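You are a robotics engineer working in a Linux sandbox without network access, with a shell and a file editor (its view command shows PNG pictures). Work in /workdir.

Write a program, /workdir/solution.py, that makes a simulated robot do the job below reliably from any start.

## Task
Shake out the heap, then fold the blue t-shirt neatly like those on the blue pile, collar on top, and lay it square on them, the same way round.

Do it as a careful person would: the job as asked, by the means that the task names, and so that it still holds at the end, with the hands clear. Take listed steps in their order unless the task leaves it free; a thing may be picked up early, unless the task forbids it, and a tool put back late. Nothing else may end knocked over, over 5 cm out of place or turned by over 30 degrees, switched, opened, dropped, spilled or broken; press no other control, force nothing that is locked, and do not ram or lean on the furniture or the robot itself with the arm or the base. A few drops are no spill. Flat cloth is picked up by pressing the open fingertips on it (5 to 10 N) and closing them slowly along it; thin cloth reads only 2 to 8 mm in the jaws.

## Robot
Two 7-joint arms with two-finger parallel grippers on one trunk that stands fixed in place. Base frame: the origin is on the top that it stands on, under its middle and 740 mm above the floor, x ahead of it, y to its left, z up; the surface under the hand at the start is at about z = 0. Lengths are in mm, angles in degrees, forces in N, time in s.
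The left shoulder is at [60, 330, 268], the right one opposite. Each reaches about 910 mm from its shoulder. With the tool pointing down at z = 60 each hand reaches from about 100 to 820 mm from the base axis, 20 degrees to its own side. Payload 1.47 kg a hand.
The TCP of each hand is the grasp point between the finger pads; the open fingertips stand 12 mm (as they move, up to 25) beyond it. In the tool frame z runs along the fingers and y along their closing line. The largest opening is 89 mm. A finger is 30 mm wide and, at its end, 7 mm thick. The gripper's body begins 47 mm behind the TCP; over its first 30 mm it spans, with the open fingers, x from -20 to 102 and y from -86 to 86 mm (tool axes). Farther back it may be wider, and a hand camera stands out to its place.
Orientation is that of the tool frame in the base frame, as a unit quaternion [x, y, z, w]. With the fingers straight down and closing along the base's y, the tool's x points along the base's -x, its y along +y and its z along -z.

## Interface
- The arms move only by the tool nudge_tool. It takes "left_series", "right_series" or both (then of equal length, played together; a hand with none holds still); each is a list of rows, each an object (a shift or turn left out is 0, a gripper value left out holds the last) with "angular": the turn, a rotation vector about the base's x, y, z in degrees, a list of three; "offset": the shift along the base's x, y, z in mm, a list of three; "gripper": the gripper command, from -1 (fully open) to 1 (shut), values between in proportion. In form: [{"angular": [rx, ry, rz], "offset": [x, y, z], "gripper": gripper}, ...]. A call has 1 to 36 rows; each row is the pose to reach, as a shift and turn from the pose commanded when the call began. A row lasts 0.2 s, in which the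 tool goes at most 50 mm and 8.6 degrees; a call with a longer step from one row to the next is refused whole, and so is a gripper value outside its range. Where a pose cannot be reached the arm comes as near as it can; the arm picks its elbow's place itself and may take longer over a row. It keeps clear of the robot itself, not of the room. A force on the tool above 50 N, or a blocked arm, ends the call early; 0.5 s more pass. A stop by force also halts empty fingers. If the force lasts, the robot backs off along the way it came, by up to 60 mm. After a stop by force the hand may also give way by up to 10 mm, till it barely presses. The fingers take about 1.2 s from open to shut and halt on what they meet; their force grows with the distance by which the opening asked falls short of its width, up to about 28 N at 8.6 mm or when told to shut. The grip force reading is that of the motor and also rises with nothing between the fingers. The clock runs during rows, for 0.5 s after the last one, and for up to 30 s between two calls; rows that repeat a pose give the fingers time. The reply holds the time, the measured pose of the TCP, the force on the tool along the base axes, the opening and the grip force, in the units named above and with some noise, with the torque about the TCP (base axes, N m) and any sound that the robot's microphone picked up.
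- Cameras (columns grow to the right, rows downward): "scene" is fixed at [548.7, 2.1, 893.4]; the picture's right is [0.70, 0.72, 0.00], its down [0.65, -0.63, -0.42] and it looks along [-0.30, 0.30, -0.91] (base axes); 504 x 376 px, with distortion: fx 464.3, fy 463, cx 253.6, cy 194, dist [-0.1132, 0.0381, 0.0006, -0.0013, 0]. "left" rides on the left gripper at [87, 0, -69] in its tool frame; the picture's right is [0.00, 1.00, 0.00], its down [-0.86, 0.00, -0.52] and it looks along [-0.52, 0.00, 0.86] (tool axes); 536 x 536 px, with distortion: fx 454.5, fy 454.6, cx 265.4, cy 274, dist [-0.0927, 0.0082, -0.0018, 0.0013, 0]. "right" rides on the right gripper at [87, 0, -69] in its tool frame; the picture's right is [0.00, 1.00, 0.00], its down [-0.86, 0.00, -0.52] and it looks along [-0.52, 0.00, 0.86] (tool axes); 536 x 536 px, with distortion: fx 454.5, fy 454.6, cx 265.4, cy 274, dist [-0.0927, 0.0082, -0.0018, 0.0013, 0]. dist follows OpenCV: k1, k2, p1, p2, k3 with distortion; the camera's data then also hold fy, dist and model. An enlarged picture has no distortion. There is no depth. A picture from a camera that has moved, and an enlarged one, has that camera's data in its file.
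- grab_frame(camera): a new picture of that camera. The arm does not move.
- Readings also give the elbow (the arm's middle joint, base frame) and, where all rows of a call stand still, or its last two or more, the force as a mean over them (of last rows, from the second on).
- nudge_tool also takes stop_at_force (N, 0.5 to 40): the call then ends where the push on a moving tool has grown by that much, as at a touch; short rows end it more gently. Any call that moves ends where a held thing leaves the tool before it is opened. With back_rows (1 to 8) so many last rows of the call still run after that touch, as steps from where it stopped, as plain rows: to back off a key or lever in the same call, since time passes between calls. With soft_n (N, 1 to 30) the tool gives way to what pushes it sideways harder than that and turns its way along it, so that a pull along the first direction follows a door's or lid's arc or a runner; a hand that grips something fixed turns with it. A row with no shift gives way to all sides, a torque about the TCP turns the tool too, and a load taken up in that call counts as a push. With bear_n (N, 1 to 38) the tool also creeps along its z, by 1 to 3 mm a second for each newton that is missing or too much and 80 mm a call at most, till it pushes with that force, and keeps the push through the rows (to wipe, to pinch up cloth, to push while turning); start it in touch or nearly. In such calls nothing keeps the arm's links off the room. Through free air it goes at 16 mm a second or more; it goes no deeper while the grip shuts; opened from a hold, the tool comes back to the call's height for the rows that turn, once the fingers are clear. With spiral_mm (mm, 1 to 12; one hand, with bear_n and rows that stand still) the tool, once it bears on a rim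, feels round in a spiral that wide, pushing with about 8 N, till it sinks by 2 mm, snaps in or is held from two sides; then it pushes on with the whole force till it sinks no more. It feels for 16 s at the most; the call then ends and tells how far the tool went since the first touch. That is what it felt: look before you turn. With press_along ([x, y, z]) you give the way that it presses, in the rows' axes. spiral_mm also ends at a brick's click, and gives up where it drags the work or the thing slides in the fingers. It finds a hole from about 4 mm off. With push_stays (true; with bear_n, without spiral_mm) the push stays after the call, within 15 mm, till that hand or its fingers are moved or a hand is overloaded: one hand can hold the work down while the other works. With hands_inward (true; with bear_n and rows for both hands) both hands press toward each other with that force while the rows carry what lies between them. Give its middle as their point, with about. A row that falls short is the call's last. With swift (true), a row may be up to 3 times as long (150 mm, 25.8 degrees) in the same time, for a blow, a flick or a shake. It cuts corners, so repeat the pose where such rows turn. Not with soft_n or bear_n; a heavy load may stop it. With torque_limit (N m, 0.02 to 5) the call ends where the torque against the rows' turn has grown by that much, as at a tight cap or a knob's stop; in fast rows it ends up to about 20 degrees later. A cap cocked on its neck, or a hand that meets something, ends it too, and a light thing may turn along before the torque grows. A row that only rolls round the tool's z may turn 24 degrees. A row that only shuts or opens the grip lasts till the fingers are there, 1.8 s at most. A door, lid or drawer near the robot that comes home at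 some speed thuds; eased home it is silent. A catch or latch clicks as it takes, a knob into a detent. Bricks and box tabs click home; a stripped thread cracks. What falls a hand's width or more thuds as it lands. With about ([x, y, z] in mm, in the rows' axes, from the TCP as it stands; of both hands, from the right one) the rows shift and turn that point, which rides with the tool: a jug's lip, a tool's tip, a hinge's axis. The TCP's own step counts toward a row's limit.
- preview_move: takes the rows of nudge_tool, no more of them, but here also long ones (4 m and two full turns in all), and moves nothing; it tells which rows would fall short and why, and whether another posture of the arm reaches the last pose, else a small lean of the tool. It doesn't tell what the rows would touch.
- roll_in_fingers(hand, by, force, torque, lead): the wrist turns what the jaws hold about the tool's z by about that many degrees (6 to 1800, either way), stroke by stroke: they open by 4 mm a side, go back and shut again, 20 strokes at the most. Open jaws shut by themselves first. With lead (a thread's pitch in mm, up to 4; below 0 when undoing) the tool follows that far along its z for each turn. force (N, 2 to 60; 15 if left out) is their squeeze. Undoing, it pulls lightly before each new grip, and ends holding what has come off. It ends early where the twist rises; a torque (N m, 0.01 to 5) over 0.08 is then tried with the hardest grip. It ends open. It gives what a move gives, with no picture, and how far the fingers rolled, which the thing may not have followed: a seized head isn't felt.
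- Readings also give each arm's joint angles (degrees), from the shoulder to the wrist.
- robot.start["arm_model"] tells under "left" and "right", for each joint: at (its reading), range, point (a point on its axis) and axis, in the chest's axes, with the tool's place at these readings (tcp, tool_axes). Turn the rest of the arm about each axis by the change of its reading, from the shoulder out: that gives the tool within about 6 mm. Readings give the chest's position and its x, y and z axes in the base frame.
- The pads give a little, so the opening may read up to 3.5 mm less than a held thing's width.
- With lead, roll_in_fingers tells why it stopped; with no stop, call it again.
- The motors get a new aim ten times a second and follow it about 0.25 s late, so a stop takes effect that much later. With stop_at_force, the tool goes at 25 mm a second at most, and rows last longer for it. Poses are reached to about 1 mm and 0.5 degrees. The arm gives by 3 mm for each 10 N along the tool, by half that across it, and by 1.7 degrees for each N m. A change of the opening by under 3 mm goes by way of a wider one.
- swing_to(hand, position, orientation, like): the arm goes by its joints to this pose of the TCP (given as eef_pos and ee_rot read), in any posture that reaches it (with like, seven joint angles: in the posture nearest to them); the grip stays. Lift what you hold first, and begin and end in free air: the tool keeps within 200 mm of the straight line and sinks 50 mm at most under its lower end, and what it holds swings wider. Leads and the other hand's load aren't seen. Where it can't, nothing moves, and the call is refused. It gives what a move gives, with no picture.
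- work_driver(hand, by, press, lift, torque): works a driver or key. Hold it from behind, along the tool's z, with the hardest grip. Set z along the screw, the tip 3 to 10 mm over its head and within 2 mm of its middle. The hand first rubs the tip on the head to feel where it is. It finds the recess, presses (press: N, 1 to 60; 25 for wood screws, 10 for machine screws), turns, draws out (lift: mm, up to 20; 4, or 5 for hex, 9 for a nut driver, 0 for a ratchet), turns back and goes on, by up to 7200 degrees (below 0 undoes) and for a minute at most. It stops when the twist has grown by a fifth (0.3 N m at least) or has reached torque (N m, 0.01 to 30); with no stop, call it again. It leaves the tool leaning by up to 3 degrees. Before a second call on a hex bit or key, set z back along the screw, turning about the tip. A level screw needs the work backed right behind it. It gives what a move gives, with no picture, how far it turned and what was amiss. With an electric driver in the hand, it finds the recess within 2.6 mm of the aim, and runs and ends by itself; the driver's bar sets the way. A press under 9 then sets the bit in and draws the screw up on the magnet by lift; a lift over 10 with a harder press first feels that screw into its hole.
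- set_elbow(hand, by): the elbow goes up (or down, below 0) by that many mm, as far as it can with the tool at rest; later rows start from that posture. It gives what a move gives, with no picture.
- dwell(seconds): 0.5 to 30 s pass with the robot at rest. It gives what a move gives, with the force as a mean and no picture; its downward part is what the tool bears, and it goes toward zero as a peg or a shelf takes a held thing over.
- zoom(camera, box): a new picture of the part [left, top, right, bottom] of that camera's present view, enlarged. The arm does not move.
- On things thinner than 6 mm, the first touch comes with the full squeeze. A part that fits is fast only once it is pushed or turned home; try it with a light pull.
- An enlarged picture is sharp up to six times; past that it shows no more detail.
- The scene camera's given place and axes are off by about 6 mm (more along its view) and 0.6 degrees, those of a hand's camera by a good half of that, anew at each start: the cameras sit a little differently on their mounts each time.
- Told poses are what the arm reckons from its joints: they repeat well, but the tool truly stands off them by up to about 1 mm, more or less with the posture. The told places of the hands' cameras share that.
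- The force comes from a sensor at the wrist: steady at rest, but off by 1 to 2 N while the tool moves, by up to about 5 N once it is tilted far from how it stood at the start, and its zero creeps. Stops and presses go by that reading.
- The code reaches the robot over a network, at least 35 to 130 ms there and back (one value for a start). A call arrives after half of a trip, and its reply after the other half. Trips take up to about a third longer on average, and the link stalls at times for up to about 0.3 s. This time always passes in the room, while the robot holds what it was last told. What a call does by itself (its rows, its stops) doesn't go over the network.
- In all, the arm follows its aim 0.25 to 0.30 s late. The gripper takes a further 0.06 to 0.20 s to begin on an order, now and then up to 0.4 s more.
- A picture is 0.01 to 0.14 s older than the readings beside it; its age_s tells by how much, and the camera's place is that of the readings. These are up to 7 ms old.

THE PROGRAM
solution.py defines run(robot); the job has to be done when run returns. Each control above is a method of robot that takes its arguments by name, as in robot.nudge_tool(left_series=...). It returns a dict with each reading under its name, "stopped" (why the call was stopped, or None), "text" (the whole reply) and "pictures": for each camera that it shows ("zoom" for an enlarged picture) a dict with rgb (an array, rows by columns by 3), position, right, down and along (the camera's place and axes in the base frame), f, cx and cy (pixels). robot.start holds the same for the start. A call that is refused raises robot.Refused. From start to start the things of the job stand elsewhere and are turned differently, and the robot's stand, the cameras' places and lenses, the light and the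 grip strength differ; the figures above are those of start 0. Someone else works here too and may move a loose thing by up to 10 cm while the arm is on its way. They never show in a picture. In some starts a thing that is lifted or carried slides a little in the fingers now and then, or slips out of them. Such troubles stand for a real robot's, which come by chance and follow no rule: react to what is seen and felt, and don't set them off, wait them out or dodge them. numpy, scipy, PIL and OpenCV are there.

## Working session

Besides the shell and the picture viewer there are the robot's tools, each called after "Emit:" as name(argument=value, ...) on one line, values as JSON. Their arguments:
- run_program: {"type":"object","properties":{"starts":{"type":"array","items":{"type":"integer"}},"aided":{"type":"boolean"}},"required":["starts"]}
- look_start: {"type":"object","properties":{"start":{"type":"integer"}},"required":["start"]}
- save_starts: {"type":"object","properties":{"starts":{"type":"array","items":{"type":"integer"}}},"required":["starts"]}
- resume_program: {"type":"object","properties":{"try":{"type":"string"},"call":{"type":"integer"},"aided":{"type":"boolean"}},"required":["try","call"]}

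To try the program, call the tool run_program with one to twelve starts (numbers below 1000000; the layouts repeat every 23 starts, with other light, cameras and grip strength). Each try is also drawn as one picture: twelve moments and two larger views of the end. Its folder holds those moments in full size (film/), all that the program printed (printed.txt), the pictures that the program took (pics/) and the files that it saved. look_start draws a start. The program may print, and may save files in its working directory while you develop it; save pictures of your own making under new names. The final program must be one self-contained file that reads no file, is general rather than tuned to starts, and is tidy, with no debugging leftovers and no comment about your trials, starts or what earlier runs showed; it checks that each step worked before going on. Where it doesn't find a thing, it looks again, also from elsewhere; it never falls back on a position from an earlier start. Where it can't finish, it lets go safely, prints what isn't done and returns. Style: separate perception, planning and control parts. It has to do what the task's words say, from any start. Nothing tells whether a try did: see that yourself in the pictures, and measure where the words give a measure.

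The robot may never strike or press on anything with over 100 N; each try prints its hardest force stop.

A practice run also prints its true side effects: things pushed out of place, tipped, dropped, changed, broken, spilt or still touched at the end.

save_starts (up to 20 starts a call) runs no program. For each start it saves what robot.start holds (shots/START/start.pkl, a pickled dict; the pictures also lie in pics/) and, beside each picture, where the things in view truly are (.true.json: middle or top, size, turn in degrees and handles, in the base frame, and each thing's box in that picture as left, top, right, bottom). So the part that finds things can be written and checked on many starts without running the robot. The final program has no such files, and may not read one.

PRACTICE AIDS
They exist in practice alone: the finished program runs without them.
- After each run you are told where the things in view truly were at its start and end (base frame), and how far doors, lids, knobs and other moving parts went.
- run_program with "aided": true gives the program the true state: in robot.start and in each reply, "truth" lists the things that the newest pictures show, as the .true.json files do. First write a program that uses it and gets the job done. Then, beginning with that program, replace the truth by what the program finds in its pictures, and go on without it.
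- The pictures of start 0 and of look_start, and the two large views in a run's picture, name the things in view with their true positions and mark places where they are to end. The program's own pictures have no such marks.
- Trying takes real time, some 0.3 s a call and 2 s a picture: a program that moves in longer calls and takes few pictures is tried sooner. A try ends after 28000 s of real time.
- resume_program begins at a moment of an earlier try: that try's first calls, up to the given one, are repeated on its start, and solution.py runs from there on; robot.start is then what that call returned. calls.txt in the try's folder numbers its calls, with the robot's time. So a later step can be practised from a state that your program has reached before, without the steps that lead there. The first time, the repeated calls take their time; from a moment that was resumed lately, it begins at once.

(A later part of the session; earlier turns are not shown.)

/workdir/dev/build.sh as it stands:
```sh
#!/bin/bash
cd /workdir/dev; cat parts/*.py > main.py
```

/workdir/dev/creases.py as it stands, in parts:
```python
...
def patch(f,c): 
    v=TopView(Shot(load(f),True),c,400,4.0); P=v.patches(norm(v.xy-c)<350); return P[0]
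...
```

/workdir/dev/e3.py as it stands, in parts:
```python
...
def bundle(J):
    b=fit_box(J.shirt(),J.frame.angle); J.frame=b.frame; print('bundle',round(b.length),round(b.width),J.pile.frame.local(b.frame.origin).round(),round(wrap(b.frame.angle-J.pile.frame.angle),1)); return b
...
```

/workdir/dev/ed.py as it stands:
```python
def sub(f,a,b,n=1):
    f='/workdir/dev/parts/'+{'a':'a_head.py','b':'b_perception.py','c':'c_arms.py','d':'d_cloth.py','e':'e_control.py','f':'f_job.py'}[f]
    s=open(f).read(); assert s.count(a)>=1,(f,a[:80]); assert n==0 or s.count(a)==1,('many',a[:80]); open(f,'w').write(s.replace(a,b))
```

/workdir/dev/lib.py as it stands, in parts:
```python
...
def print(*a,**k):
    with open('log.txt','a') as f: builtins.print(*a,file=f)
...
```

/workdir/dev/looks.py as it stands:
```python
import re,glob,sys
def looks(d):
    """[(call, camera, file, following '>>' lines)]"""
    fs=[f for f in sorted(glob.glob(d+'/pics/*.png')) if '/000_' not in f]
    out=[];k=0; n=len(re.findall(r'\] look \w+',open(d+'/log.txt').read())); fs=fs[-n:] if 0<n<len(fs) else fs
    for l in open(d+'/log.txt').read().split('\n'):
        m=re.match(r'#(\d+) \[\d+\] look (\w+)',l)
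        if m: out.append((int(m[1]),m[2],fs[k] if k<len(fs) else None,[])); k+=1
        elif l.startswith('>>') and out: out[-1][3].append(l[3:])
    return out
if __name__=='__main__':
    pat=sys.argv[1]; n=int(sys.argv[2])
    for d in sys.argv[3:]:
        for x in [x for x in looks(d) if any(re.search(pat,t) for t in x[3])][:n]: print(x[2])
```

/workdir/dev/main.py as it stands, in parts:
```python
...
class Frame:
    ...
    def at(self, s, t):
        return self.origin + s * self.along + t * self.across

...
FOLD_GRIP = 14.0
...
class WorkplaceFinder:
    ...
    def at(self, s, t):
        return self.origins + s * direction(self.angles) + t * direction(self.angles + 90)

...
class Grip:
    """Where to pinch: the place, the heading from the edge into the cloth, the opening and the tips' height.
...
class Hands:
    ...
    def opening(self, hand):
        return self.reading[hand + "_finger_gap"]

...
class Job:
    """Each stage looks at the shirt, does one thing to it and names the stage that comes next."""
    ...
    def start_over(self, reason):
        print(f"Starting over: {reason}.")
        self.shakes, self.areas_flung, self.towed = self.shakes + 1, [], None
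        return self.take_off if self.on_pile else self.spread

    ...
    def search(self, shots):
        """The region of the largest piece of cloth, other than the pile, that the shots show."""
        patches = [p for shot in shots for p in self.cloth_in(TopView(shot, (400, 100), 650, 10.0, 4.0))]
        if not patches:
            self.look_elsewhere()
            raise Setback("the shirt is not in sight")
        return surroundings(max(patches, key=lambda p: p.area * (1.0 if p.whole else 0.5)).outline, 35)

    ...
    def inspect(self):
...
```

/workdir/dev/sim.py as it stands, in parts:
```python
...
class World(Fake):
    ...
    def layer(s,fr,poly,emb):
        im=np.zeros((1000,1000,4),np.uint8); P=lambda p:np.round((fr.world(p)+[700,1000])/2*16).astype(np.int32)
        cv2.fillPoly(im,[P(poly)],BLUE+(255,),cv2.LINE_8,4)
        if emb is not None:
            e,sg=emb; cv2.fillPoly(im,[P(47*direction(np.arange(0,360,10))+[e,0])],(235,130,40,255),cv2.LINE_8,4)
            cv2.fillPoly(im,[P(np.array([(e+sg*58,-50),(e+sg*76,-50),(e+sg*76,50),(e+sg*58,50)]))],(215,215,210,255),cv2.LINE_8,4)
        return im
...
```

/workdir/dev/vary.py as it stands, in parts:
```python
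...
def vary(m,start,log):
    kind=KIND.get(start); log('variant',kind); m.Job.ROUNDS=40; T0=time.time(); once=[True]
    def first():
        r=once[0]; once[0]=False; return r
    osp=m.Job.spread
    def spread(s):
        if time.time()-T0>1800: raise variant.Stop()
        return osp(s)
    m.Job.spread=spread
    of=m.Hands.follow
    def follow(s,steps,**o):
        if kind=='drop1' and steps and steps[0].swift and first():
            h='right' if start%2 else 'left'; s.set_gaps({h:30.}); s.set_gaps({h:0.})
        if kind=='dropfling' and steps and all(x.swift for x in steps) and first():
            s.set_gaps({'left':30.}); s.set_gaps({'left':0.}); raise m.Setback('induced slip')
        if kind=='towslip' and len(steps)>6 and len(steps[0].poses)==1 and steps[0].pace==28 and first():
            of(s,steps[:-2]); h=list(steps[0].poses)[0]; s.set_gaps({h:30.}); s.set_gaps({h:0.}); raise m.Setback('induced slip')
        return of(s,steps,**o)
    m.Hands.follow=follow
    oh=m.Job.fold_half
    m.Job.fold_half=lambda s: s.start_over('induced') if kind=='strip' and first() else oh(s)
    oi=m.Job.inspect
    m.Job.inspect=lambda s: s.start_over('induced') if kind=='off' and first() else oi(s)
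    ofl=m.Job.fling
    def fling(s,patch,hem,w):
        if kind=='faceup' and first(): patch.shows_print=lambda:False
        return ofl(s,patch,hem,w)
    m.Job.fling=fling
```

View /workdir/view/a.png

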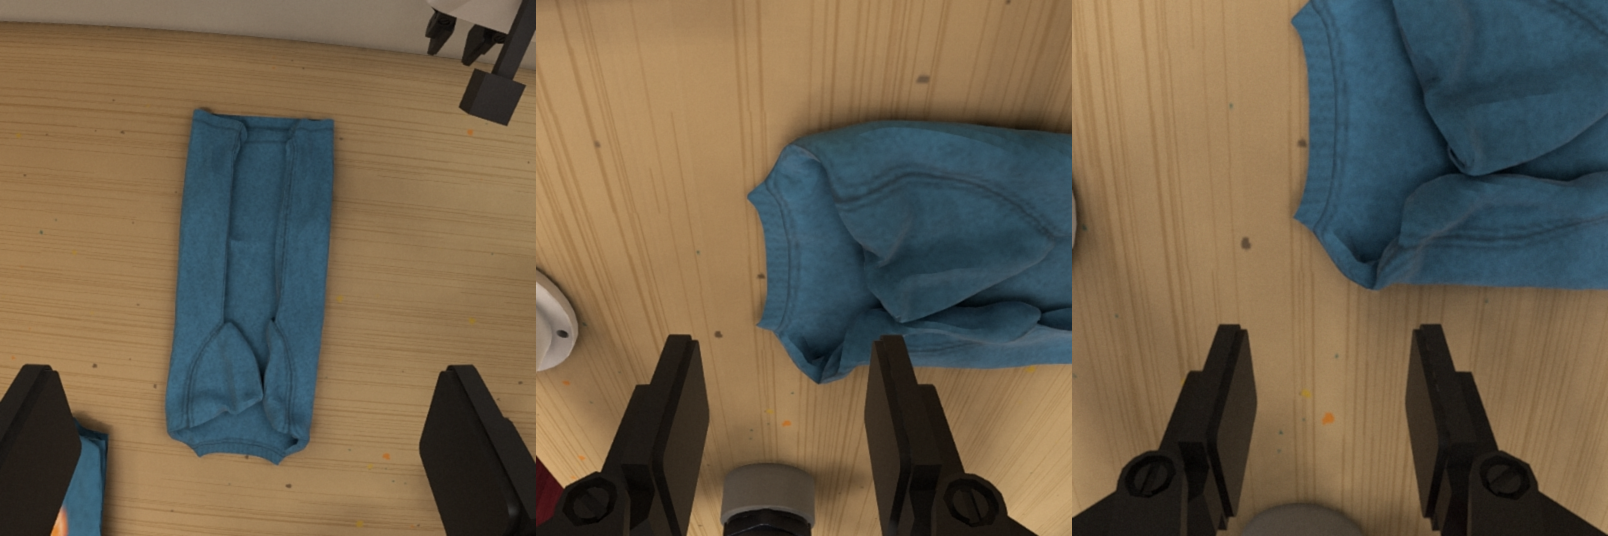

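```bash
cd /workdir/dev; python3 - <<'E'
import glob,re
R=[]
for d in sorted(glob.glob('/workdir/runs/04[3-7]_start*')):
    try: T=open(d+'/log.txt').read()
    except: continue
    for m in re.finditer(r'>> half: strip (\d+) (\d+)(.*?)>> (transfer:[^\n]*|Start[^\n]*|Setb[^\n]*)',T,re.S):
        p=re.findall(r'>> pinch (.*)',m[3]); pl=re.findall(r">> +plan (.*)",m[3])
        v=[list(map(float,re.findall(r'[\d.]+',x))) for x in p]
        ins=re.findall(r'inspect.*slack (\S+) skew (\S+)',T[m.end():])
        if p: R.append((min(v[-1]+[v[0][-1]]),d[-8:],m[1],m[2],v,m[4][17:70],ins[:2],pl[-1][:20]))
for r in sorted(R): print(*r[1:])
E
```

```text
tart2528 441 189 [[0.0, 2.3], [3.6]]  [] ('left', 'right') (0
tart2490 435 188 [[2.4, 4.0]] 204 194 out 7 emblem [98. -4.] 6316 [('12', '-5'), ('-2', '-12')] ('left', 'right') (0
tart2497 433 190 [[3.6, 2.4]] 231 201 out 4 emblem [120. -10.] 7068 [('13', '-11')] ('left', 'right') (0
tart2517 441 179 [[5.5, 2.4]] 206 193 out 20 emblem [114. -12.] 7092 [] ('left', 'right') (0
tart2461 443 179 [[1.1, 2.5], [4.3]] 230 190 out 10 emblem [125.  -3.] 6624 [('4', '-1'), ('4', '-1')] ('left', 'right') (0
tart2511 448 186 [[2.5, 3.6]] 228 215 out 8 emblem [125. -12.] 7168 [('9', '-14')] ('left', 'right') (0
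tart2493 436 192 [[2.7, 4.4]] 244 208 out 3 emblem [129.  -6.] 5768 [('13', '-7')] ('left', 'right') (0
tart2485 427 192 [[0.0, 3.5], [2.8]] 232 206 out 10 emblem [116.  -9.] 7316 [('2', '4')] ('left', 'right') (0
tart2508 441 176 [[2.8, 4.0]] 229 187 out 11 emblem [121. -14.] 6904 [('12', '2'), ('2', '1')] ('left', 'right') (0
tart2509 441 188 [[2.8, 4.5]] 230 194 out 4 emblem [122.  -1.] 7040 [('11', '-16'), ('-6', '-11')] ('left', 'right') (0
tart2465 442 188 [[2.9, 3.6]] 232 191 out 6 emblem [122.  -4.] 7360 [('11', '-3'), ('12', '-3')] ('left', 'right') (0
tart2452 440 177 [[3.1, 5.2]] 230 186 out 8 emblem [122.  -8.] 6352 [('15', '1'), ('4', '0')] ('left', 'right') (0
tart2459 442 183 [[3.1, 5.3]] 228 195 out 3 emblem [122.  -7.] 6884 [('7', '-2'), ('-4', '2')] ('left', 'right') (0
tart2529 444 185 [[3.1, 3.5]] 221 197 out 3 emblem [117. -12.] 6860 [('11', '-4'), ('-6', '-7')] ('left', 'right') (0
tart2443 438 171 [[3.2, 4.8]] 231 183 out 3 emblem [126.   9.] 7376 [('12', '0'), ('-5', '0')] ('left', 'right') (0
tart2492 441 172 [[4.0, 3.2]] 211 186 out 10 emblem [113. -10.] 7212 [('10', '2'), ('-4', '-3')] ('left', 'right') (0
tart2503 438 186 [[3.2, 4.3]] 226 213 out 3 emblem [130.  -7.] 6616 [('10', '-6'), ('-5', '-4')] ('left', 'right') (0
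tart2504 438 187 [[3.2, 4.1]] 243 183 out 6 emblem [122. -12.] 6696 [('11', '0'), ('-1', '-2')] ('left', 'right') (0
tart2521 430 174 [[3.2, 6.8]] 228 189 out 3 emblem [130.  -3.] 7212 [('15', '0'), ('-9', '-4')] ('left', 'right') (0
tart2526 441 179 [[3.2, 4.0]] 226 177 out 9 emblem [122.   1.] 6340 [('8', '2'), ('-3', '-2')] ('left', 'right') (0
tart2457 447 182 [[0.0, 3.4], [6.5]] 241 177 out 2 emblem [121.  -7.] 6640 [('8', '-4')] ('left', 'right') (0
tart2460 439 177 [[3.5, 5.3]] 209 182 out 8 emblem [111.  -9.] 6548 [('9', '-1'), ('-2', '-1')] ('left', 'right') (0
tart2505 428 191 [[3.5, 4.8]] 230 199 out 8 emblem [122.  24.] 5916 [('12', '0'), ('-8', '2')] ('left', 'right') (0
tart2505 435 189 [[3.5, 3.5]] 229 203 out 2 emblem [122.  -4.] 5916 [('12', '0'), ('-8', '2')] ('left', 'right') (0
tart2512 437 183 [[3.5, 5.3]] 224 187 out 2 emblem [120. -13.] 6104 [('19', '-1'), ('-12', '3')] ('left', 'right') (0
tart2525 439 177 [[6.7, 3.5]] 235 187 out 7 emblem [123.  -5.] 6480 [('15', '2'), ('0', '0')] ('left', 'right') (0
tart2454 424 182 [[3.6, 4.8]]  [] ('left', 'right') (0
tart2514 438 179 [[0.7, 3.6], [5.3]] 233 193 out 3 emblem [120.  -7.] 6832 [('3', '-5')] ('left', 'right') (0
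tart2518 445 186 [[3.6, 3.6]] 223 188 out 7 emblem [118.  -4.] 6692 [('12', '-6'), ('-5', '-7')] ('left', 'right') (0
tart2522 433 176 [[3.6, 4.8]] 238 185 out 2 emblem [123.   5.] 6836 [('10', '-1'), ('-2', '-6')] ('left', 'right') (0
tart2448 439 175 [[4.4, 3.7]] 233 187 out 9 emblem [119. -13.] 6240 [('19', '4'), ('1', '3')] ('left', 'right') (0
tart2467 438 174 [[3.7, 5.9]] 227 181 out 6 emblem [125.  -0.] 7064 [('6', '5'), ('6', '5')] ('left', 'right') (0
tart2472 433 178 [[3.7, 3.7]] 221 190 out 4 emblem [126. -12.] 6236 [('2', '-6')] ('left', 'right') (0
tart2533 442 184 [[3.7, 3.7]] 224 198 out 3 emblem [126.   1.] 7188 [('6', '-6'), ('-3', '-7')] ('left', 'right') (1
tart2462 442 187 [[0.0, 6.1], [3.8]] 224 199 out 2 emblem [128. -16.] 5924 [('3', '0')] ('left', 'right') (0
tart2473 437 176 [[4.8, 4.0]] 235 183 out 2 emblem [124.  -3.] 6292 [('18', '-4'), ('18', '-4')] ('left', 'right') (0
tart2507 440 173 [[5.3, 4.0]] 226 180 out 11 emblem [117.  -2.] 7048 [('13', '-7'), ('-5', '-7')] ('left', 'right') (0
tart2523 438 190 [[4.9, 4.0]] 241 193 out 4 emblem [122.  -4.] 6240 [('15', '-4'), ('-9', '-4')] ('left', 'right') (0
tart2527 438 174 [[4.0, 5.2]] 237 180 out 3 emblem [122.  -3.] 6860 [('12', '-6'), ('-4', '0')] ('left', 'right') (0
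tart2445 440 182 [[0.3, 4.1], [4.4]] 225 194 out 8 emblem [120.  -8.] 6004 [('11', '-3'), ('-9', '-13')] ('left', 'right') (0
tart2519 441 185 [[4.1, 5.1]] 233 188 out 6 emblem [120. -14.] 6576 [('19', '-2'), ('-3', '-2')] ('left', 'right') (0
tart2524 437 183 [[4.3, 4.1]] 219 193 out 4 emblem [114.  -7.] 6480 [('19', '-9'), ('2', '2')] ('left', 'right') (0
tart2455 438 180 [[4.3, 4.9]] 239 181 out 4 emblem [125.  -1.] 6488 [('16', '-4'), ('2', '-5')] ('left', 'right') (0
tart2451 438 181 [[4.4, 6.8]] 226 193 out 7 emblem [125.  -2.] 7280 [('7', '-10'), ('-4', '-3')] ('left', 'right') (0
tart2513 438 186 [[4.4, 4.4]] 235 194 out 11 emblem [119.  -4.] 6688 [('12', '-8')] ('left', 'right') (0
tart2470 437 181 [[2.0, 4.8], [6.5]] 239 196 out 3 emblem [123.  -7.] 7108 [('6', '0'), ('5', '0')] ('left', 'right') (0
tart2520 442 182 [[4.8, 5.6]] 227 192 out 6 emblem [128.  -5.] 7168 [('6', '-4'), ('-4', '-2')] ('left', 'right') (0
tart2486 404 190 [[5.2, 5.2]] 245 193 out 3 emblem [116. -11.] 6020 [('22', '3'), ('-8', '-5')] ('left', 'right') (0
```

```bash
cd /workdir/dev; python3 - <<'E'
import glob,re,numpy as np
R=[]
for d in sorted(glob.glob('/workdir/runs/04[5-7]_start*')):
    T=open(d+'/log.txt').read()
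    m=re.search(r'transfer: bundle (\d+) (\d+)[^\n]*\n(?:(?!transfer:).)*?inspect: box (\d+) (\d+) (\S+) s (\S+) (\S+) t (\S+) (\S+)',T,re.S)
    if m: R.append(list(map(float,m.groups())))
R=np.array(R); print(len(R))
for j,n in((5,'s0'),(6,'s1')):
    p=np.polyfit(R[:,0]-230,R[:,j],1); print(n,p.round(2),(R[:,j]-np.polyval(p,R[:,0]-230)).std().round(1))
print('angle',R[:,4].mean().round(1),R[:,4].std().round(1),'t',R[:,7].mean().round(1),R[:,8].mean().round(1),((R[:,7]+R[:,8])/2).std().round(1))
# smoothing effect
for d in sorted(glob.glob('/workdir/runs/04[5-7]_start*')):
    T=open(d+'/log.txt').read()
    x=re.findall(r'inspect: box \d+ \d+ \S+ s \S+ \S+ t (\S+) (\S+) emblem \[\s*(\S+)\s+(\S+?)\s*\] (\d+) slack (\S+) skew (\S+)',T); c=re.findall(r'contact (\S+)',T)
    if len(x)>1:
        a,b=np.array(x[:2],float); gap=np.interp(a[5],(4,12),(56,32)); print(d[-4:],'slack',a[5],b[5],'spread',89-gap,'ratio',round((a[5]-b[5])/(89-gap),2),'aside',(a[0]+a[1])/2,'drift',round(np.clip(-(a[0]+a[1])/40,-.4,.4)*(89-gap)),'moved',b[3]-a[3],'area',a[4],b[4],'contact',c[:1])
E
```

```text
28
s0 [ 0.13 -4.56] 5.1
s1 [0.33 6.66] 3.3
angle -1.0 2.5 t -9.2 9.1 5.9
2486 slack 22.0 -8.0 spread 57.0 ratio 0.53 aside -8.0 drift 23 moved 15.0 area 4576.0 5760.0 contact ['24']
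2490 slack 12.0 -2.0 spread 57.0 ratio 0.25 aside -7.5 drift 21 moved 13.0 area 5870.0 6250.0 contact ['14']
2492 slack 10.0 -4.0 spread 51.0 ratio 0.27 aside -3.5 drift 9 moved 14.0 area 6127.0 6016.0 contact ['14']
2503 slack 10.0 -5.0 spread 51.0 ratio 0.29 aside 0.5 drift -1 moved -3.0 area 5846.0 6352.0 contact ['13']
2504 slack 11.0 -1.0 spread 54.0 ratio 0.22 aside 0.0 drift 0 moved 2.0 area 6232.0 6914.0 contact ['13']
2505 slack 12.0 -8.0 spread 57.0 ratio 0.35 aside 2.5 drift -7 moved -5.0 area 5022.0 5852.0 contact ['20']
2507 slack 13.0 -5.0 spread 57.0 ratio 0.32 aside -3.5 drift 10 moved 3.0 area 5481.0 6300.0 contact ['11']
2508 slack 12.0 2.0 spread 57.0 ratio 0.18 aside -8.0 drift 23 moved 3.0 area 5888.0 6271.0 contact ['12']
2509 slack 11.0 -6.0 spread 54.0 ratio 0.31 aside 7.0 drift -19 moved -5.0 area 6314.0 6808.0 contact ['12']
2512 slack 19.0 -12.0 spread 57.0 ratio 0.54 aside 4.5 drift -13 moved -9.0 area 4896.0 4898.0 contact ['10']
2533 slack 6.0 -3.0 spread 39.0 ratio 0.23 aside -4.0 drift 8 moved 3.0 area 6073.0 6608.0 contact ['11']
2518 slack 12.0 -5.0 spread 57.0 ratio 0.3 aside 1.0 drift -3 moved 4.0 area 6044.0 6188.0 contact ['10']
2519 slack 19.0 -3.0 spread 57.0 ratio 0.39 aside 2.5 drift -7 moved -2.0 area 5580.0 6566.0 contact ['14']
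2520 slack 6.0 -4.0 spread 39.0 ratio 0.26 aside 3.0 drift -6 moved -3.0 area 6514.0 6939.0 contact ['17']
2521 slack 15.0 -9.0 spread 57.0 ratio 0.42 aside -7.5 drift 21 moved 15.0 area 5137.0 5476.0 contact ['21']
2522 slack 10.0 -2.0 spread 51.0 ratio 0.24 aside -6.0 drift 15 moved 11.0 area 6134.0 6208.0 contact ['19']
2523 slack 15.0 -9.0 spread 57.0 ratio 0.42 aside -1.0 drift 3 moved 1.0 area 5562.0 6327.0 contact ['14']
2524 slack 19.0 2.0 spread 57.0 ratio 0.3 aside 8.0 drift -23 moved -21.0 area 5429.0 6302.0 contact ['19']
2525 slack 15.0 0.0 spread 57.0 ratio 0.26 aside -2.5 drift 7 moved 4.0 area 5456.0 6480.0 contact ['13']
2526 slack 8.0 -3.0 spread 45.0 ratio 0.24 aside -1.0 drift 2 moved 3.0 area 5897.0 6635.0 contact ['9']
2527 slack 12.0 -4.0 spread 57.0 ratio 0.28 aside 1.5 drift -4 moved -7.0 area 5546.0 6275.0 contact ['18']
2529 slack 11.0 -6.0 spread 54.0 ratio 0.31 aside -4.5 drift 12 moved 7.0 area 6192.0 5306.0 contact ['5']
```

```bash
cd /workdir/dev; cat > /tmp/x.py <<'E'
from ed import sub
sub('d','''    The hand creeps inward as it shuts, by as much as the inner finger is not to pull at the top layer.
''','''    The hand creeps inward as it shuts, by as much as the inner finger is not to pull at the top layer.
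    A hold that is thinner than the thickness given has missed some layers.
''')
sub('d','''    creep: float = 0.0
''','''    creep: float = 0.0
    thickness: float = 0.0
''')
sub('d','''frame.angle + 180, 6) + 14 for side in sides]
        grips = [Grip(frame.at(s, side * t), frame.angle, 44.0, 8.0, -side * lean * frame.across)''','''frame.angle + 180, 6) + 18 for side in sides]
        grips = [Grip(frame.at(s, side * t), frame.angle, 49.0, 8.0, -side * lean * frame.across, thickness=2.85)''')
sub('e','''            down = {hand: pose for hand, pose in down.items() if self.opening(hand) < self.FIRM}''','''            down = {hand: pose for hand, pose in down.items()
                    if self.opening(hand) < max(self.FIRM, 0.0 if attempt else grips[hand].thickness)}''')
sub('d','''        end = (pile.length + self.bundle.length) / 2 - FOLD_GRIP - 4''','''        end = 0.75 * pile.length + 0.25 * self.bundle.length - FOLD_GRIP - 3''')
sub('b','''if abs(self.emblem[1]) > 18 or abs(self.skew) > 14 or not 100 < self.emblem[0] < 148:''','''if abs(self.emblem[1]) > 23 or abs(self.skew) > 17 or not 96 < self.emblem[0] < 148:''')
sub('f','''np.interp(stacking.slack, (4, 12), (56, 32))''','''np.interp(stacking.slack, (4, 12, 20), (66, 48, 40))''')
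sub('f','''np.clip(-stacking.aside / 20, -0.4, 0.4))))''','''np.clip(-stacking.aside / 40, -0.14, 0.14))))''')
E
PYTHONPATH=. python3 /tmp/x.py; ./build.sh
cat > /tmp/v.py <<'E'
import re
s=open('vary.py').read()
s=re.sub(r'KIND=.*',"KIND={2535:'off',2538:'off',2541:'off',2544:'bundle',2545:'faceup'}",s,1)
s=s.replace('>1800','>2500')
s=s.replace("    m.Job.inspect=lambda s: s.start_over('induced') if kind=='off' and first() else oi(s)","""    def inspect(s):
        r=oi(s)
        return s.start_over('induced') if r is None and kind=='off' and first() else r
    m.Job.inspect=inspect
    ot=m.Job.tow
    m.Job.tow=lambda s,b: s.start_over('induced') if kind=='bundle' and first() else ot(s,b)""")
s=s.replace("if kind=='faceup' and first(): patch.shows_print=lambda:False\n","""if kind=='faceup' and first():
            ob=s.best_of; n=[0]
            def bo(o):
                n[0]+=1
                if n[0]==1: return None
                del s.best_of; return ob(o)
            s.best_of=bo
""")
open('vary.py','w').write(s)
E
python3 /tmp/v.py; cat vary.py; timeout 300 python3 sim.py 3 0 2 | tail -3
```

```text
import time,numpy as np,variant
KIND={2535:'off',2538:'off',2541:'off',2544:'bundle',2545:'faceup'}
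def vary(m,start,log):
    kind=KIND.get(start); log('variant',kind); m.Job.ROUNDS=40; T0=time.time(); once=[True]
    def first():
        r=once[0]; once[0]=False; return r
    osp=m.Job.spread
    def spread(s):
        if time.time()-T0>2500: raise variant.Stop()
        return osp(s)
    m.Job.spread=spread
    of=m.Hands.follow
    def follow(s,steps,**o):
        if kind=='drop1' and steps and steps[0].swift and first():
            h='right' if start%2 else 'left'; s.set_gaps({h:30.}); s.set_gaps({h:0.})
        if kind=='dropfling' and steps and all(x.swift for x in steps) and first():
            s.set_gaps({'left':30.}); s.set_gaps({'left':0.}); raise m.Setback('induced slip')
        if kind=='towslip' and len(steps)>6 and len(steps[0].poses)==1 and steps[0].pace==28 and first():
            of(s,steps[:-2]); h=list(steps[0].poses)[0]; s.set_gaps({h:30.}); s.set_gaps({h:0.}); raise m.Setback('induced slip')
        return of(s,steps,**o)
    m.Hands.follow=follow
    oh=m.Job.fold_half
    m.Job.fold_half=lambda s: s.start_over('induced') if kind=='strip' and first() else oh(s)
    oi=m.Job.inspect
    def inspect(s):
        r=oi(s)
        return s.start_over('induced') if r is None and kind=='off' and first() else r
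    m.Job.inspect=inspect
    ot=m.Job.tow
    m.Job.tow=lambda s,b: s.start_over('induced') if kind=='bundle' and first() else ot(s,b)
    ofl=m.Job.fling
    def fling(s,patch,hem,w):
        if kind=='faceup' and first():
            ob=s.best_of; n=[0]
            def bo(o):
                n[0]+=1
                if n[0]==1: return None
                del s.best_of; return ob(o)
            s.best_of=bo
        return ofl(s,patch,hem,w)
    m.Job.fling=fling
L0 s3 True 22s t213 min10 survey spread SHAKEd spread [none] FLING spread OVER spread FLING spread sleeves sleeves side side half transfer inspect
L2 s3 True 25s t215 min10 survey spread SHAKEd spread [none] FLING spread OVER spread FLING spread sleeves sleeves side side half transfer inspect
/tmp/v.py:3: DeprecationWarning: 'count' is passed as positional argument
  s=re.sub(r'KIND=.*',"KIND={2535:'off',2538:'off',2541:'off',2544:'bundle',2545:'faceup'}",s,1)
```

```bash
cd /workdir/dev; python3 - <<'E'
s=open('vary.py').read()
s=s[:s.index("    ofl=m.Job.fling")]+"""    olf=m.Job.lies_flat
    def lf(s,patch):
        r=olf(s,patch)
        if r and kind=='faceup' and first(): patch.shows_print=lambda:True
        return r
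    m.Job.lies_flat=lf
"""
open('vary.py','w').write(s)
E
python3 -c "print([(s,s%23) for s in range(2530,2546)])"
```

```text
[(2530, 0), (2531, 1), (2532, 2), (2533, 3), (2534, 4), (2535, 5), (2536, 6), (2537, 7), (2538, 8), (2539, 9), (2540, 10), (2541, 11), (2542, 12), (2543, 13), (2544, 14), (2545, 15)]
```

Emit:
run_program(starts=[2534,2535,2536,2537,2538,2539,2540,2541,2542,2544,2545,2556])

```text
start 2534: the program ran to its end; ended at 250 s after 123 calls; force stops 0; side effects: none; picture: runs/048_start2534/film.png
truly, at the start (base frame, mm): blue t-shirt middle [592.0, 285.0, 36.0], its own corners (two of the hem, then the upper outer ends) [[526.0, 329.0, 2.0], [592.0, 298.0, 2.0], [580.0, 181.0, 1.0], [592.0, 384.0, 1.0]], the middle of its top edge [654.0, 229.0, 5.0], 20% lying open; folded blue t-shirt middle [416.0, 526.0, 31.0], turned -128.0 degrees; folded blue t-shirt middle [430.0, 525.0, 10.0], turned -131.0 degrees
truly, at the end (base frame, mm): blue t-shirt middle [406.0, 524.0, 56.0], its own corners (two of the hem, then the upper outer ends) [[466.0, 491.0, 48.0], [447.0, 454.0, 50.0], [424.0, 489.0, 49.0], [441.0, 543.0, 65.0]], the middle of its top edge [488.0, 441.0, 43.0], 26% lying open; folded blue t-shirt middle [416.0, 526.0, 31.0], turned -128.0 degrees; folded blue t-shirt middle [430.0, 525.0, 10.0], turned -131.0 degrees

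start 2535: the program ran to its end; ended at 380 s after 176 calls; force stops 0; side effects: none; picture: runs/048_start2535/film.png
truly, at the start (base frame, mm): blue t-shirt middle [413.0, 454.0, 36.0], its own corners (two of the hem, then the upper outer ends) [[335.0, 468.0, 2.0], [408.0, 466.0, 2.0], [443.0, 355.0, 1.0], [373.0, 545.0, 1.0]], the middle of its top edge [492.0, 428.0, 5.0], 20% lying open; folded blue t-shirt middle [114.0, 545.0, 31.0], turned -79.0 degrees; folded blue t-shirt middle [125.0, 557.0, 10.0], turned -81.0 degrees
truly, at the end (base frame, mm): blue t-shirt middle [528.0, 257.0, 13.0], its own corners (two of the hem, then the upper outer ends) [[370.0, 271.0, 2.0], [388.0, 392.0, 7.0], [553.0, 155.0, 25.0], [557.0, 79.0, 2.0]], the middle of its top edge [469.0, 236.0, 5.0], 45% lying open

start 2536: the program ran to its end; ended at 232 s after 121 calls; force stops 0; side effects: none; picture: runs/048_start2536/film.png
truly, at the start (base frame, mm): blue t-shirt middle [457.0, 147.0, 36.0], its own corners (two of the hem, then the upper outer ends) [[404.0, 206.0, 2.0], [461.0, 160.0, 2.0], [421.0, 50.0, 1.0], [482.0, 244.0, 1.0]], the middle of its top edge [503.0, 78.0, 5.0], 19% lying open; folded blue t-shirt middle [359.0, 484.0, 31.0], turned -138.0 degrees; folded blue t-shirt middle [367.0, 478.0, 10.0], turned -140.0 degrees
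truly, at the end (base frame, mm): blue t-shirt middle [347.0, 494.0, 56.0], its own corners (two of the hem, then the upper outer ends) [[413.0, 461.0, 50.0], [387.0, 436.0, 52.0], [322.0, 431.0, 65.0], [373.0, 458.0, 51.0]], the middle of its top edge [413.0, 408.0, 43.0], 26% lying open; folded blue t-shirt middle [358.0, 486.0, 31.0], turned -138.0 degrees; folded blue t-shirt middle [367.0, 478.0, 10.0], turned -140.0 degrees

start 2537: the program ran to its end; ended at 215 s after 113 calls; force stops 0; side effects: none; picture: runs/048_start2537/film.png
truly, at the start (base frame, mm): blue t-shirt middle [483.0, 157.0, 36.0], its own corners (two of the hem, then the upper outer ends) [[411.0, 189.0, 2.0], [481.0, 170.0, 2.0], [489.0, 53.0, 1.0], [466.0, 255.0, 1.0]], the middle of its top edge [554.0, 112.0, 5.0], 19% lying open; folded blue t-shirt middle [325.0, 446.0, 31.0], turned -137.0 degrees; folded blue t-shirt middle [333.0, 439.0, 10.0], turned -139.0 degrees
truly, at the end (base frame, mm): blue t-shirt middle [326.0, 454.0, 55.0], its own corners (two of the hem, then the upper outer ends) [[387.0, 410.0, 51.0], [374.0, 407.0, 58.0], [287.0, 381.0, 50.0], [363.0, 400.0, 64.0]], the middle of its top edge [401.0, 365.0, 45.0], 24% lying open; folded blue t-shirt middle [317.0, 454.0, 31.0], turned -136.0 degrees; folded blue t-shirt middle [331.0, 441.0, 10.0], turned -139.0 degrees

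start 2538: the program ran to its end; ended at 892 s after 570 calls; force stops 0; side effects: none; picture: runs/048_start2538/film.png
truly, at the start (base frame, mm): blue t-shirt middle [472.0, 147.0, 36.0], its own corners (two of the hem, then the upper outer ends) [[415.0, 202.0, 2.0], [475.0, 160.0, 2.0], [444.0, 47.0, 1.0], [489.0, 245.0, 1.0]], the middle of its top edge [524.0, 82.0, 5.0], 20% lying open; folded blue t-shirt middle [289.0, 431.0, 31.0], turned -135.0 degrees; folded blue t-shirt middle [298.0, 426.0, 10.0], turned -137.0 degrees
truly, at the end (base frame, mm): blue t-shirt middle [282.0, 441.0, 55.0], its own corners (two of the hem, then the upper outer ends) [[334.0, 412.0, 54.0], [307.0, 393.0, 56.0], [260.0, 413.0, 63.0], [350.0, 449.0, 50.0]], the middle of its top edge [366.0, 349.0, 43.0], 30% lying open; folded blue t-shirt middle [289.0, 431.0, 31.0], turned -135.0 degrees; folded blue t-shirt middle [298.0, 426.0, 10.0], turned -137.0 degrees

start 2539: the program ran to its end; ended at 241 s after 120 calls; force stops 0; side effects: none; picture: runs/048_start2539/film.png
truly, at the start (base frame, mm): blue t-shirt middle [601.0, 273.0, 36.0], its own corners (two of the hem, then the upper outer ends) [[550.0, 333.0, 2.0], [605.0, 286.0, 2.0], [562.0, 177.0, 1.0], [628.0, 369.0, 1.0]], the middle of its top edge [646.0, 203.0, 5.0], 19% lying open; folded blue t-shirt middle [369.0, 480.0, 31.0], turned -142.0 degrees; folded blue t-shirt middle [373.0, 470.0, 10.0], turned -145.0 degrees
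truly, at the end (base frame, mm): blue t-shirt middle [368.0, 483.0, 55.0], its own corners (two of the hem, then the upper outer ends) [[417.0, 450.0, 45.0], [394.0, 419.0, 48.0], [364.0, 408.0, 69.0], [442.0, 491.0, 50.0]], the middle of its top edge [453.0, 397.0, 30.0], 27% lying open; folded blue t-shirt middle [360.0, 494.0, 31.0], turned -143.0 degrees; folded blue t-shirt middle [371.0, 474.0, 10.0], turned -145.0 degrees

start 2540: the program ran to its end; ended at 234 s after 125 calls; force stops 0; side effects: none; picture: runs/048_start2540/film.png
truly, at the start (base frame, mm): blue t-shirt middle [466.0, 138.0, 36.0], its own corners (two of the hem, then the upper outer ends) [[434.0, 210.0, 2.0], [473.0, 149.0, 2.0], [401.0, 57.0, 1.0], [519.0, 222.0, 1.0]], the middle of its top edge [489.0, 57.0, 5.0], 19% lying open; folded blue t-shirt middle [356.0, 461.0, 31.0], turned -134.0 degrees; folded blue t-shirt middle [366.0, 456.0, 10.0], turned -137.0 degrees
truly, at the end (base frame, mm): blue t-shirt middle [347.0, 473.0, 55.0], its own corners (two of the hem, then the upper outer ends) [[404.0, 420.0, 50.0], [368.0, 399.0, 51.0], [317.0, 410.0, 60.0], [399.0, 506.0, 65.0]], the middle of its top edge [431.0, 392.0, 43.0], 27% lying open; folded blue t-shirt middle [354.0, 463.0, 31.0], turned -134.0 degrees; folded blue t-shirt middle [366.0, 457.0, 10.0], turned -137.0 degrees

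start 2541: the program ran to its end; ended at 356 s after 190 calls; force stops 0; side effects: none; picture: runs/048_start2541/film.png
truly, at the start (base frame, mm): blue t-shirt middle [589.0, 242.0, 36.0], its own corners (two of the hem, then the upper outer ends) [[522.0, 285.0, 2.0], [589.0, 255.0, 2.0], [580.0, 139.0, 1.0], [587.0, 342.0, 1.0]], the middle of its top edge [652.0, 187.0, 5.0], 19% lying open; folded blue t-shirt middle [414.0, 518.0, 31.0], turned -127.0 degrees; folded blue t-shirt middle [430.0, 518.0, 10.0], turned -129.0 degrees
truly, at the end (base frame, mm): blue t-shirt middle [474.0, 52.0, 12.0], its own corners (two of the hem, then the upper outer ends) [[549.0, 200.0, 2.0], [627.0, 167.0, 2.0], [408.0, -28.0, 22.0], [296.0, 86.0, 3.0]], the middle of its top edge [420.0, -45.0, 4.0], 53% lying open; folded blue t-shirt middle [414.0, 518.0, 31.0], turned -126.0 degrees

start 2542: the program ran to its end; ended at 258 s after 131 calls; force stops 0; side effects: none; picture: runs/048_start2542/film.png
truly, at the start (base frame, mm): blue t-shirt middle [491.0, 157.0, 36.0], its own corners (two of the hem, then the upper outer ends) [[427.0, 202.0, 2.0], [492.0, 170.0, 2.0], [478.0, 54.0, 1.0], [494.0, 257.0, 1.0]], the middle of its top edge [552.0, 100.0, 5.0], 20% lying open; folded blue t-shirt middle [294.0, 425.0, 31.0], turned -135.0 degrees; folded blue t-shirt middle [303.0, 420.0, 10.0], turned -137.0 degrees
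truly, at the end (base frame, mm): blue t-shirt middle [286.0, 432.0, 56.0], its own corners (two of the hem, then the upper outer ends) [[340.0, 384.0, 53.0], [330.0, 376.0, 47.0], [269.0, 367.0, 69.0], [345.0, 429.0, 50.0]], the middle of its top edge [357.0, 346.0, 43.0], 26% lying open; folded blue t-shirt middle [292.0, 427.0, 31.0], turned -135.0 degrees; folded blue t-shirt middle [303.0, 420.0, 10.0], turned -137.0 degrees

start 2544: the program ran to its end; ended at 392 s after 211 calls; force stops 0; side effects: none; picture: runs/048_start2544/film.png
truly, at the start (base frame, mm): blue t-shirt middle [547.0, 206.0, 36.0], its own corners (two of the hem, then the upper outer ends) [[474.0, 236.0, 2.0], [545.0, 219.0, 2.0], [556.0, 103.0, 1.0], [527.0, 304.0, 1.0]], the middle of its top edge [619.0, 164.0, 5.0], 19% lying open; folded blue t-shirt middle [345.0, 478.0, 31.0], turned -143.0 degrees; folded blue t-shirt middle [349.0, 468.0, 10.0], turned -145.0 degrees; light switch rocker middle [803.0, 45.0, 453.0], turned to 7.0 degrees (shut -7.0, open 7.0)
truly, at the end (base frame, mm): blue t-shirt middle [471.0, -4.0, 15.0], its own corners (two of the hem, then the upper outer ends) [[532.0, -47.0, 14.0], [496.0, -63.0, 6.0], [485.0, -94.0, 13.0], [517.0, 63.0, 15.0]], the middle of its top edge [559.0, -84.0, 6.0], 25% lying open; light switch rocker middle [803.0, 45.0, 453.0], turned to 7.0 degrees (shut -7.0, open 7.0)
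truly, parts that move: light switch rocker turns from -7 (shut) to 7 (open) degrees: 7 at the start, 7 to 7 on the way, 7 at the end

start 2545: the program ran to its end; ended at 399 s after 206 calls; force stops 0; side effects: none; picture: runs/048_start2545/film.png
truly, at the start (base frame, mm): blue t-shirt middle [519.0, 161.0, 36.0], its own corners (two of the hem, then the upper outer ends) [[486.0, 233.0, 2.0], [526.0, 172.0, 2.0], [455.0, 79.0, 1.0], [571.0, 246.0, 1.0]], the middle of its top edge [543.0, 81.0, 5.0], 19% lying open; folded blue t-shirt middle [315.0, 431.0, 31.0], turned -139.0 degrees; folded blue t-shirt middle [321.0, 423.0, 10.0], turned -142.0 degrees
truly, at the end (base frame, mm): blue t-shirt middle [311.0, 435.0, 55.0], its own corners (two of the hem, then the upper outer ends) [[387.0, 394.0, 52.0], [357.0, 371.0, 49.0], [297.0, 368.0, 67.0], [355.0, 448.0, 65.0]], the middle of its top edge [388.0, 353.0, 43.0], 27% lying open; folded blue t-shirt middle [312.0, 434.0, 31.0], turned -139.0 degrees; folded blue t-shirt middle [321.0, 424.0, 10.0], turned -142.0 degrees

start 2556: the program ran to its end; ended at 252 s after 125 calls; force stops 0; side effects: none; picture: runs/048_start2556/film.png
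truly, at the start (base frame, mm): blue t-shirt middle [367.0, -375.0, 36.0], its own corners (two of the hem, then the upper outer ends) [[415.0, -312.0, 2.0], [380.0, -376.0, 2.0], [265.0, -356.0, 1.0], [466.0, -382.0, 1.0]], the middle of its top edge [307.0, -433.0, 5.0], 20% lying open; folded blue t-shirt middle [623.0, -216.0, 31.0], turned 125.0 degrees; folded blue t-shirt middle [615.0, -221.0, 10.0], turned 122.0 degrees
truly, at the end (base frame, mm): blue t-shirt middle [624.0, -216.0, 54.0], its own corners (two of the hem, then the upper outer ends) [[587.0, -275.0, 53.0], [556.0, -235.0, 52.0], [571.0, -265.0, 54.0], [646.0, -313.0, 50.0]], the middle of its top edge [524.0, -265.0, 31.0], 28% lying open; folded blue t-shirt middle [632.0, -211.0, 31.0], turned 125.0 degrees; folded blue t-shirt middle [616.0, -220.0, 10.0], turned 122.0 degrees
```

```bash
cd /workdir/dev; python3 rep.py 048 240 half:,transfer:,inspect | cut -c1-1500; python3 fin.py both 048
```

```text
2534 L4 variant None | wall? 45 1431 [0.46 0.56 0.58] | wall? -135 0 [0. 0. 0.] | wall? 135 898 [0.5  0.56 0.58] | wall? -45 1156 [0.82 0.83 0.94] | S28 | S95 | S147 | flat 440 1.3 | sleeves [[114.0, 219.0], [111.0, -228.0]] | sleeves [] | strip 442 184 174/175/184/183/177 | bundle 233 180 out 7 emblem [118. -6.] 6344 | inspect: box 225 179 -3.0 s -9.0 6.0 t -1.0 8.0 emblem [119.   3.] 5407 slack 20 skew -4 | inspect: box 222 184 -4.5 s -7.0 7.0 t -1.0 16.0 emblem [114.   3.] 6201 slack -10 skew -3 | top [] t ['250.3'] 
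2535 L5 variant off | wall? 0 1284 [0.94 0.96 0.99] | wall? 180 286 [0.53 0.54 0.56] | wall? 90 939 [0.48 0.49 0.51] | wall? -90 0 [0. 0. 0.] | S29 | S53 | S103 | S146 | flat 443 1.3 | sleeves [[94.0, 187.0], [108.0, -228.0]] | sleeves [] | strip 442 180 185/181/181/176/168 | bundle 234 197 out 2 emblem [129. 12.] 7552 | inspect: box 218 197 -7.5 s -3.0 15.0 t -1.0 31.0 emblem [133.  26.] 6530 slack 7 skew -11 | Starting over: it hangs over the pile's edge. | S35 | p3.2/0.0 | S82 | [-6] | [-2] | top [] t ['379.8'] 
2536 L6 variant None | wall? 45 1400 [0.49 0.53 0.56] | wall? -135 0 [0. 0. 0.] | wall? 135 531 [0.34 0.52 0.57] | wall? -45 1741 [0.81 0.83 0.85] | S28 | S98 | S145 | flat 438 1.9 | sleeves [[110.0, -230.0]] | sleeves [] | strip 437 181 181/179/180/181/175 | bundle 228 181 out 2 emblem [118. 4.] 6296 | inspect: box 222 175 -1.0 s 0.0 10.0 t 1.0 4.0 emblem [126.   8.] 6183 slack 9 skew 0 | inspect: box 222 180 0.0 s 0.0 10.0 t -1.0 6.0 emblem [123.   8.] 6766 slack -1 skew 0 | top [] t ['231.4'] 
2537 L7 variant None | wall? 45 1283 [0.48 0.49 0.51] | wall? -135 0 [0. 0. 0.] | wall? 135 1138 [0.42 0.47 0.51] | wall? -45 1732 [0.91 0.94 0.97] | S27 | p1.9/3.5 | S95 | S138 | flat 438 1.7 | sleeves [] | strip 435 160 163/158/159/157/158 | bundle 223 166 out 7 emblem [109. 6.] 6600 | inspect: box 234 173 1.0 s -13.0 7.0 t -2.0 -3.0 emblem [114.  -2.] 6374 slack 15 skew 3 | inspect: box 235 173 1.0 s -14.0 7.0 t -1.0 -3.0 emblem [113.   5.] 6268 slack 2 skew -2 | top [] t ['214.7'] 
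2538 L8 variant off | wall? 45 1609 [0.5  0.55 0.64] | wall? -135 0 [0. 0. 0.] | wall? 135 107 [0.22 0.47 0.54] | wall? -45 1526 [0.85 0.88 0.94] | S29 | p1.5/1.5 | S93 | S142 | flat 441 1.2 | sleeves [[119.0, -197.0]] | sleeves [] | strip 450 189 180/182/188/190/184 | bundle 246 191 out 4 emblem [122. -8.] 6392 | inspect: box 232 182 0.0 s -10.0 8.0 t -1.0 5.0 emblem [117.  -5.] 5780 slack 16 skew -2 | inspect: box 233 185 -1.5 s -9.0 9.0 t -1.0 7.0 emblem [112.  -7.] 7016 slack -1 skew -1 | Starting over: induced. | p0.0 | p0.0 | p0.0 | Setback: the fingers got no hold of the cloth | p0.0 | p0.0 | p0.0 | Setback: the fingers got no hold of the cloth | p0.0 | p0.0 | p0.0 | Setback: the fingers got no hold of the cloth | Starting over: the last step failed three times. | p0.0 | p0.0 | p0.0 | Setback: the fingers got no hold of the cloth | p0.0 | p0.0 | p0.0 | Setback: the fingers got no hold of the cloth | p0.0 | p0.0 | p0.0 | Setback: the fingers got no hold of the cloth | Starting over: the last step failed three times. | p0.0 | p0.0 | p0.0 | Setback: the fingers got no hold of the cloth | p0.0 | p0.0 | p0.0 | Setback: the fingers got no hold of the cloth | p0.0 | p0.0 | p0.0 | Setback: the fingers got no hold of the cloth | Starting over: the last step failed three times. | p0.0 | p0.0 | p0.0 | Setback: the fingers got no hold of the cloth | p0.0 | p0.0 | p0.0 | Setback: the fingers got no hold of the cloth | p0.0 | p0.0 | p0.0 | Setback: the fingers got no hold of the clo
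2539 L9 variant None | wall? 45 1637 [0.46 0.49 0.53] | wall? -135 0 [0. 0. 0.] | wall? 135 712 [0.35 0.48 0.5 ] | wall? -45 1547 [0.94 0.96 0.97] | S28 | S84 | S142 | flat 440 2.8 | sleeves [[111.0, -222.0]] | sleeves [] | strip 447 185 188/181/186/184/175 | bundle 248 180 out 6 emblem [127. -14.] 6772 | inspect: box 239 178 2.5 s -13.0 12.0 t -7.0 2.0 emblem [111. -16.] 6170 slack 11 skew 4 | inspect: box 238 178 2.0 s -12.0 12.0 t -7.0 5.0 emblem [109.  -9.] 6664 slack -1 skew 0 | top [] t ['240.6'] 
2540 L10 variant None | wall? 45 1638 [0.48 0.52 0.57] | wall? -135 0 [0. 0. 0.] | wall? 135 1097 [0.51 0.54 0.57] | wall? -45 1393 [0.95 0.97 1.  ] | S28 | S97 | S149 | flat 437 1.3 | sleeves [[105.0, 227.0], [111.0, -227.0]] | sleeves [] | strip 438 184 185/181/183/183/177 | bundle 228 190 out 2 emblem [124. -5.] 5672 | inspect: box 222 188 0.5 s -0.0 10.0 t -8.0 1.0 emblem [129.  -9.] 5859 slack 10 skew -4 | inspect: box 221 192 0.0 s 1.0 11.0 t -11.0 7.0 emblem [126.  -5.] 6847 slack -3 skew -6 | top [] t ['234.3'] 
2541 L11 variant off | wall? 45 1462 [0.45 0.48 0.52] | wall? -135 0 [0. 0. 0.] | wall? 135 785 [0.47 0.51 0.56] | wall? -45 1368 [0.86 0.89 0.92] | S28 | S92 | S150 | flat 440 1.6 | sleeves [[114.0, 233.0], [108.0, -228.0]] | sleeves [] | strip 440 184 183/181/183/184/175 | bundle 239 183 out 7 emblem [120. -4.] 6904 | inspect: box 231 178 -0.5 s -14.0 2.0 t -7.0 10.0 emblem [110.   1.] 5731 slack 14 skew -6 | inspect: box 232 179 0.0 s -16.0 1.0 t -8.0 12.0 emblem [105.  -3.] 6669 slack -4 skew -4 | Starting over: induced. | p0.0 | p0.0 | p0.0 | Setback: the fingers got no hold of the cloth | p0.0 | p0.0 | p0.0 | Setback: the fingers got no hold of the cloth | p0.0 | p0.0 | p2.0 | S43 | top [] t ['356.1'] 
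2542 L12 variant None | wall? 45 1888 [0.47 0.51 0.56] | wall? -135 0 [0. 0. 0.] | wall? 135 1199 [0.45 0.49 0.56] | wall? -45 1596 [0.87 0.88 0.91] | S28 | S96 | S144 | flat 439 1.8 | sleeves [[100.0, 184.0], [107.0, -228.0]] | sleeves [] | #72 swing_to REFUSED it found no way there; nothing moved | refused right [   7.  -28.    2.   95. -128.  -81.   34.] [ 44. -21.   1. 112. -64.  -8. -40.] [ 42. -34.   1. 119.   1.  64.  -1.] | Setback: the right hand fell short of its goal | strip 439 181 184/180/181/178/169 | bundle 234 185 out 2 emblem [127. -4.] 6880 | inspect: box 218 174 -0.5 s 0.0 5.0 t 2.0 4.0 emblem [128.   2.] 5180 slack 14 skew 0 | inspect: box 217 179 -0.5 s 0.0 5.0 t 1.0 8.0 emblem [124.   2.] 6466 slack -6 skew -1 | top [] t ['257.5'] 
2544 L14 variant bundle | wall? 45 2011 [0.48 0.51 0.53] | wall? -135 0 [0. 0. 0.] | wall? 135 1004 [0.41 0.42 0.53] | wall? -45 1189 [0.89 0.95 0.97] | S27 | S102 | S138 | flat 433 3.5 | sleeves [[109.0, -223.0]] | sleeves [] | strip 433 179 177/175/178/178/174 | bundle 204 191 out 19 emblem [101. 4.] 6236 | Starting over: a piece of it sticks out. | S37 | p0.0/3.2 | p0.0 | S95 | S115 | p0.8 | S112 | S129 | flat 429 6.2 | sleeves [] | p0.0/4.0 | strip 432 156 152/153/154/155/152 | [3] | bundle 227 165 out 8 emblem [105. -1.] 6108 | Starting over: induced. | top [] t ['391.6'] 
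2545 L15 variant faceup | wall? 45 1140 [0.46 0.48 0.53] | wall? -135 0 [0. 0. 0.] | wall? 135 474 [0.2  0.23 0.45] | wall? -45 2151 [0.79 0.81 0.86] | S29 | S98 | S148 | flat 443 1.7 | [4] | S98 | S132 | flat 428 3.4 | S98 | S107 | flat 328 22.2 | S131 | flat 443 9.2 | [-7] | [-7] | S149 | flat 439 2.4 | sleeves [[93.0, 214.0], [106.0, -233.0]] | sleeves [] | strip 442 180 176/176/178/180/175 | bundle 238 182 out 2 emblem [123. -4.] 6344 | inspect: box 226 173 0.0 s -9.0 2.0 t 3.0 6.0 emblem [120.   7.] 5481 slack 17 skew 0 | inspect: box 222 179 1.0 s -7.0 2.0 t -2.0 7.0 emblem [114.   3.] 5882 slack -6 skew 5 | top [] t ['398.8'] 
2556 L3 variant None | wall? 45 1582 [0.31 0.41 0.5 ] | wall? -135 486 [0.96 1.01 1.03] | wall? 135 0 [0. 0. 0.] | wall? -45 1135 [0.48 0.5  0.52] | S28 | S38 | S88 | S138 | flat 436 3.3 | sleeves [[93.0, 182.0], [98.0, -201.0]] | sleeves [] | strip 439 181 180/178/179/181/172 | [1] | bundle 234 179 out 4 emblem [108. -8.] 6640 | inspect: box 228 177 -4.0 s -12.0 5.0 t -5.0 26.0 emblem [102.   3.] 6280 slack 10 skew -9 | top [] t ['251.9'] 
```

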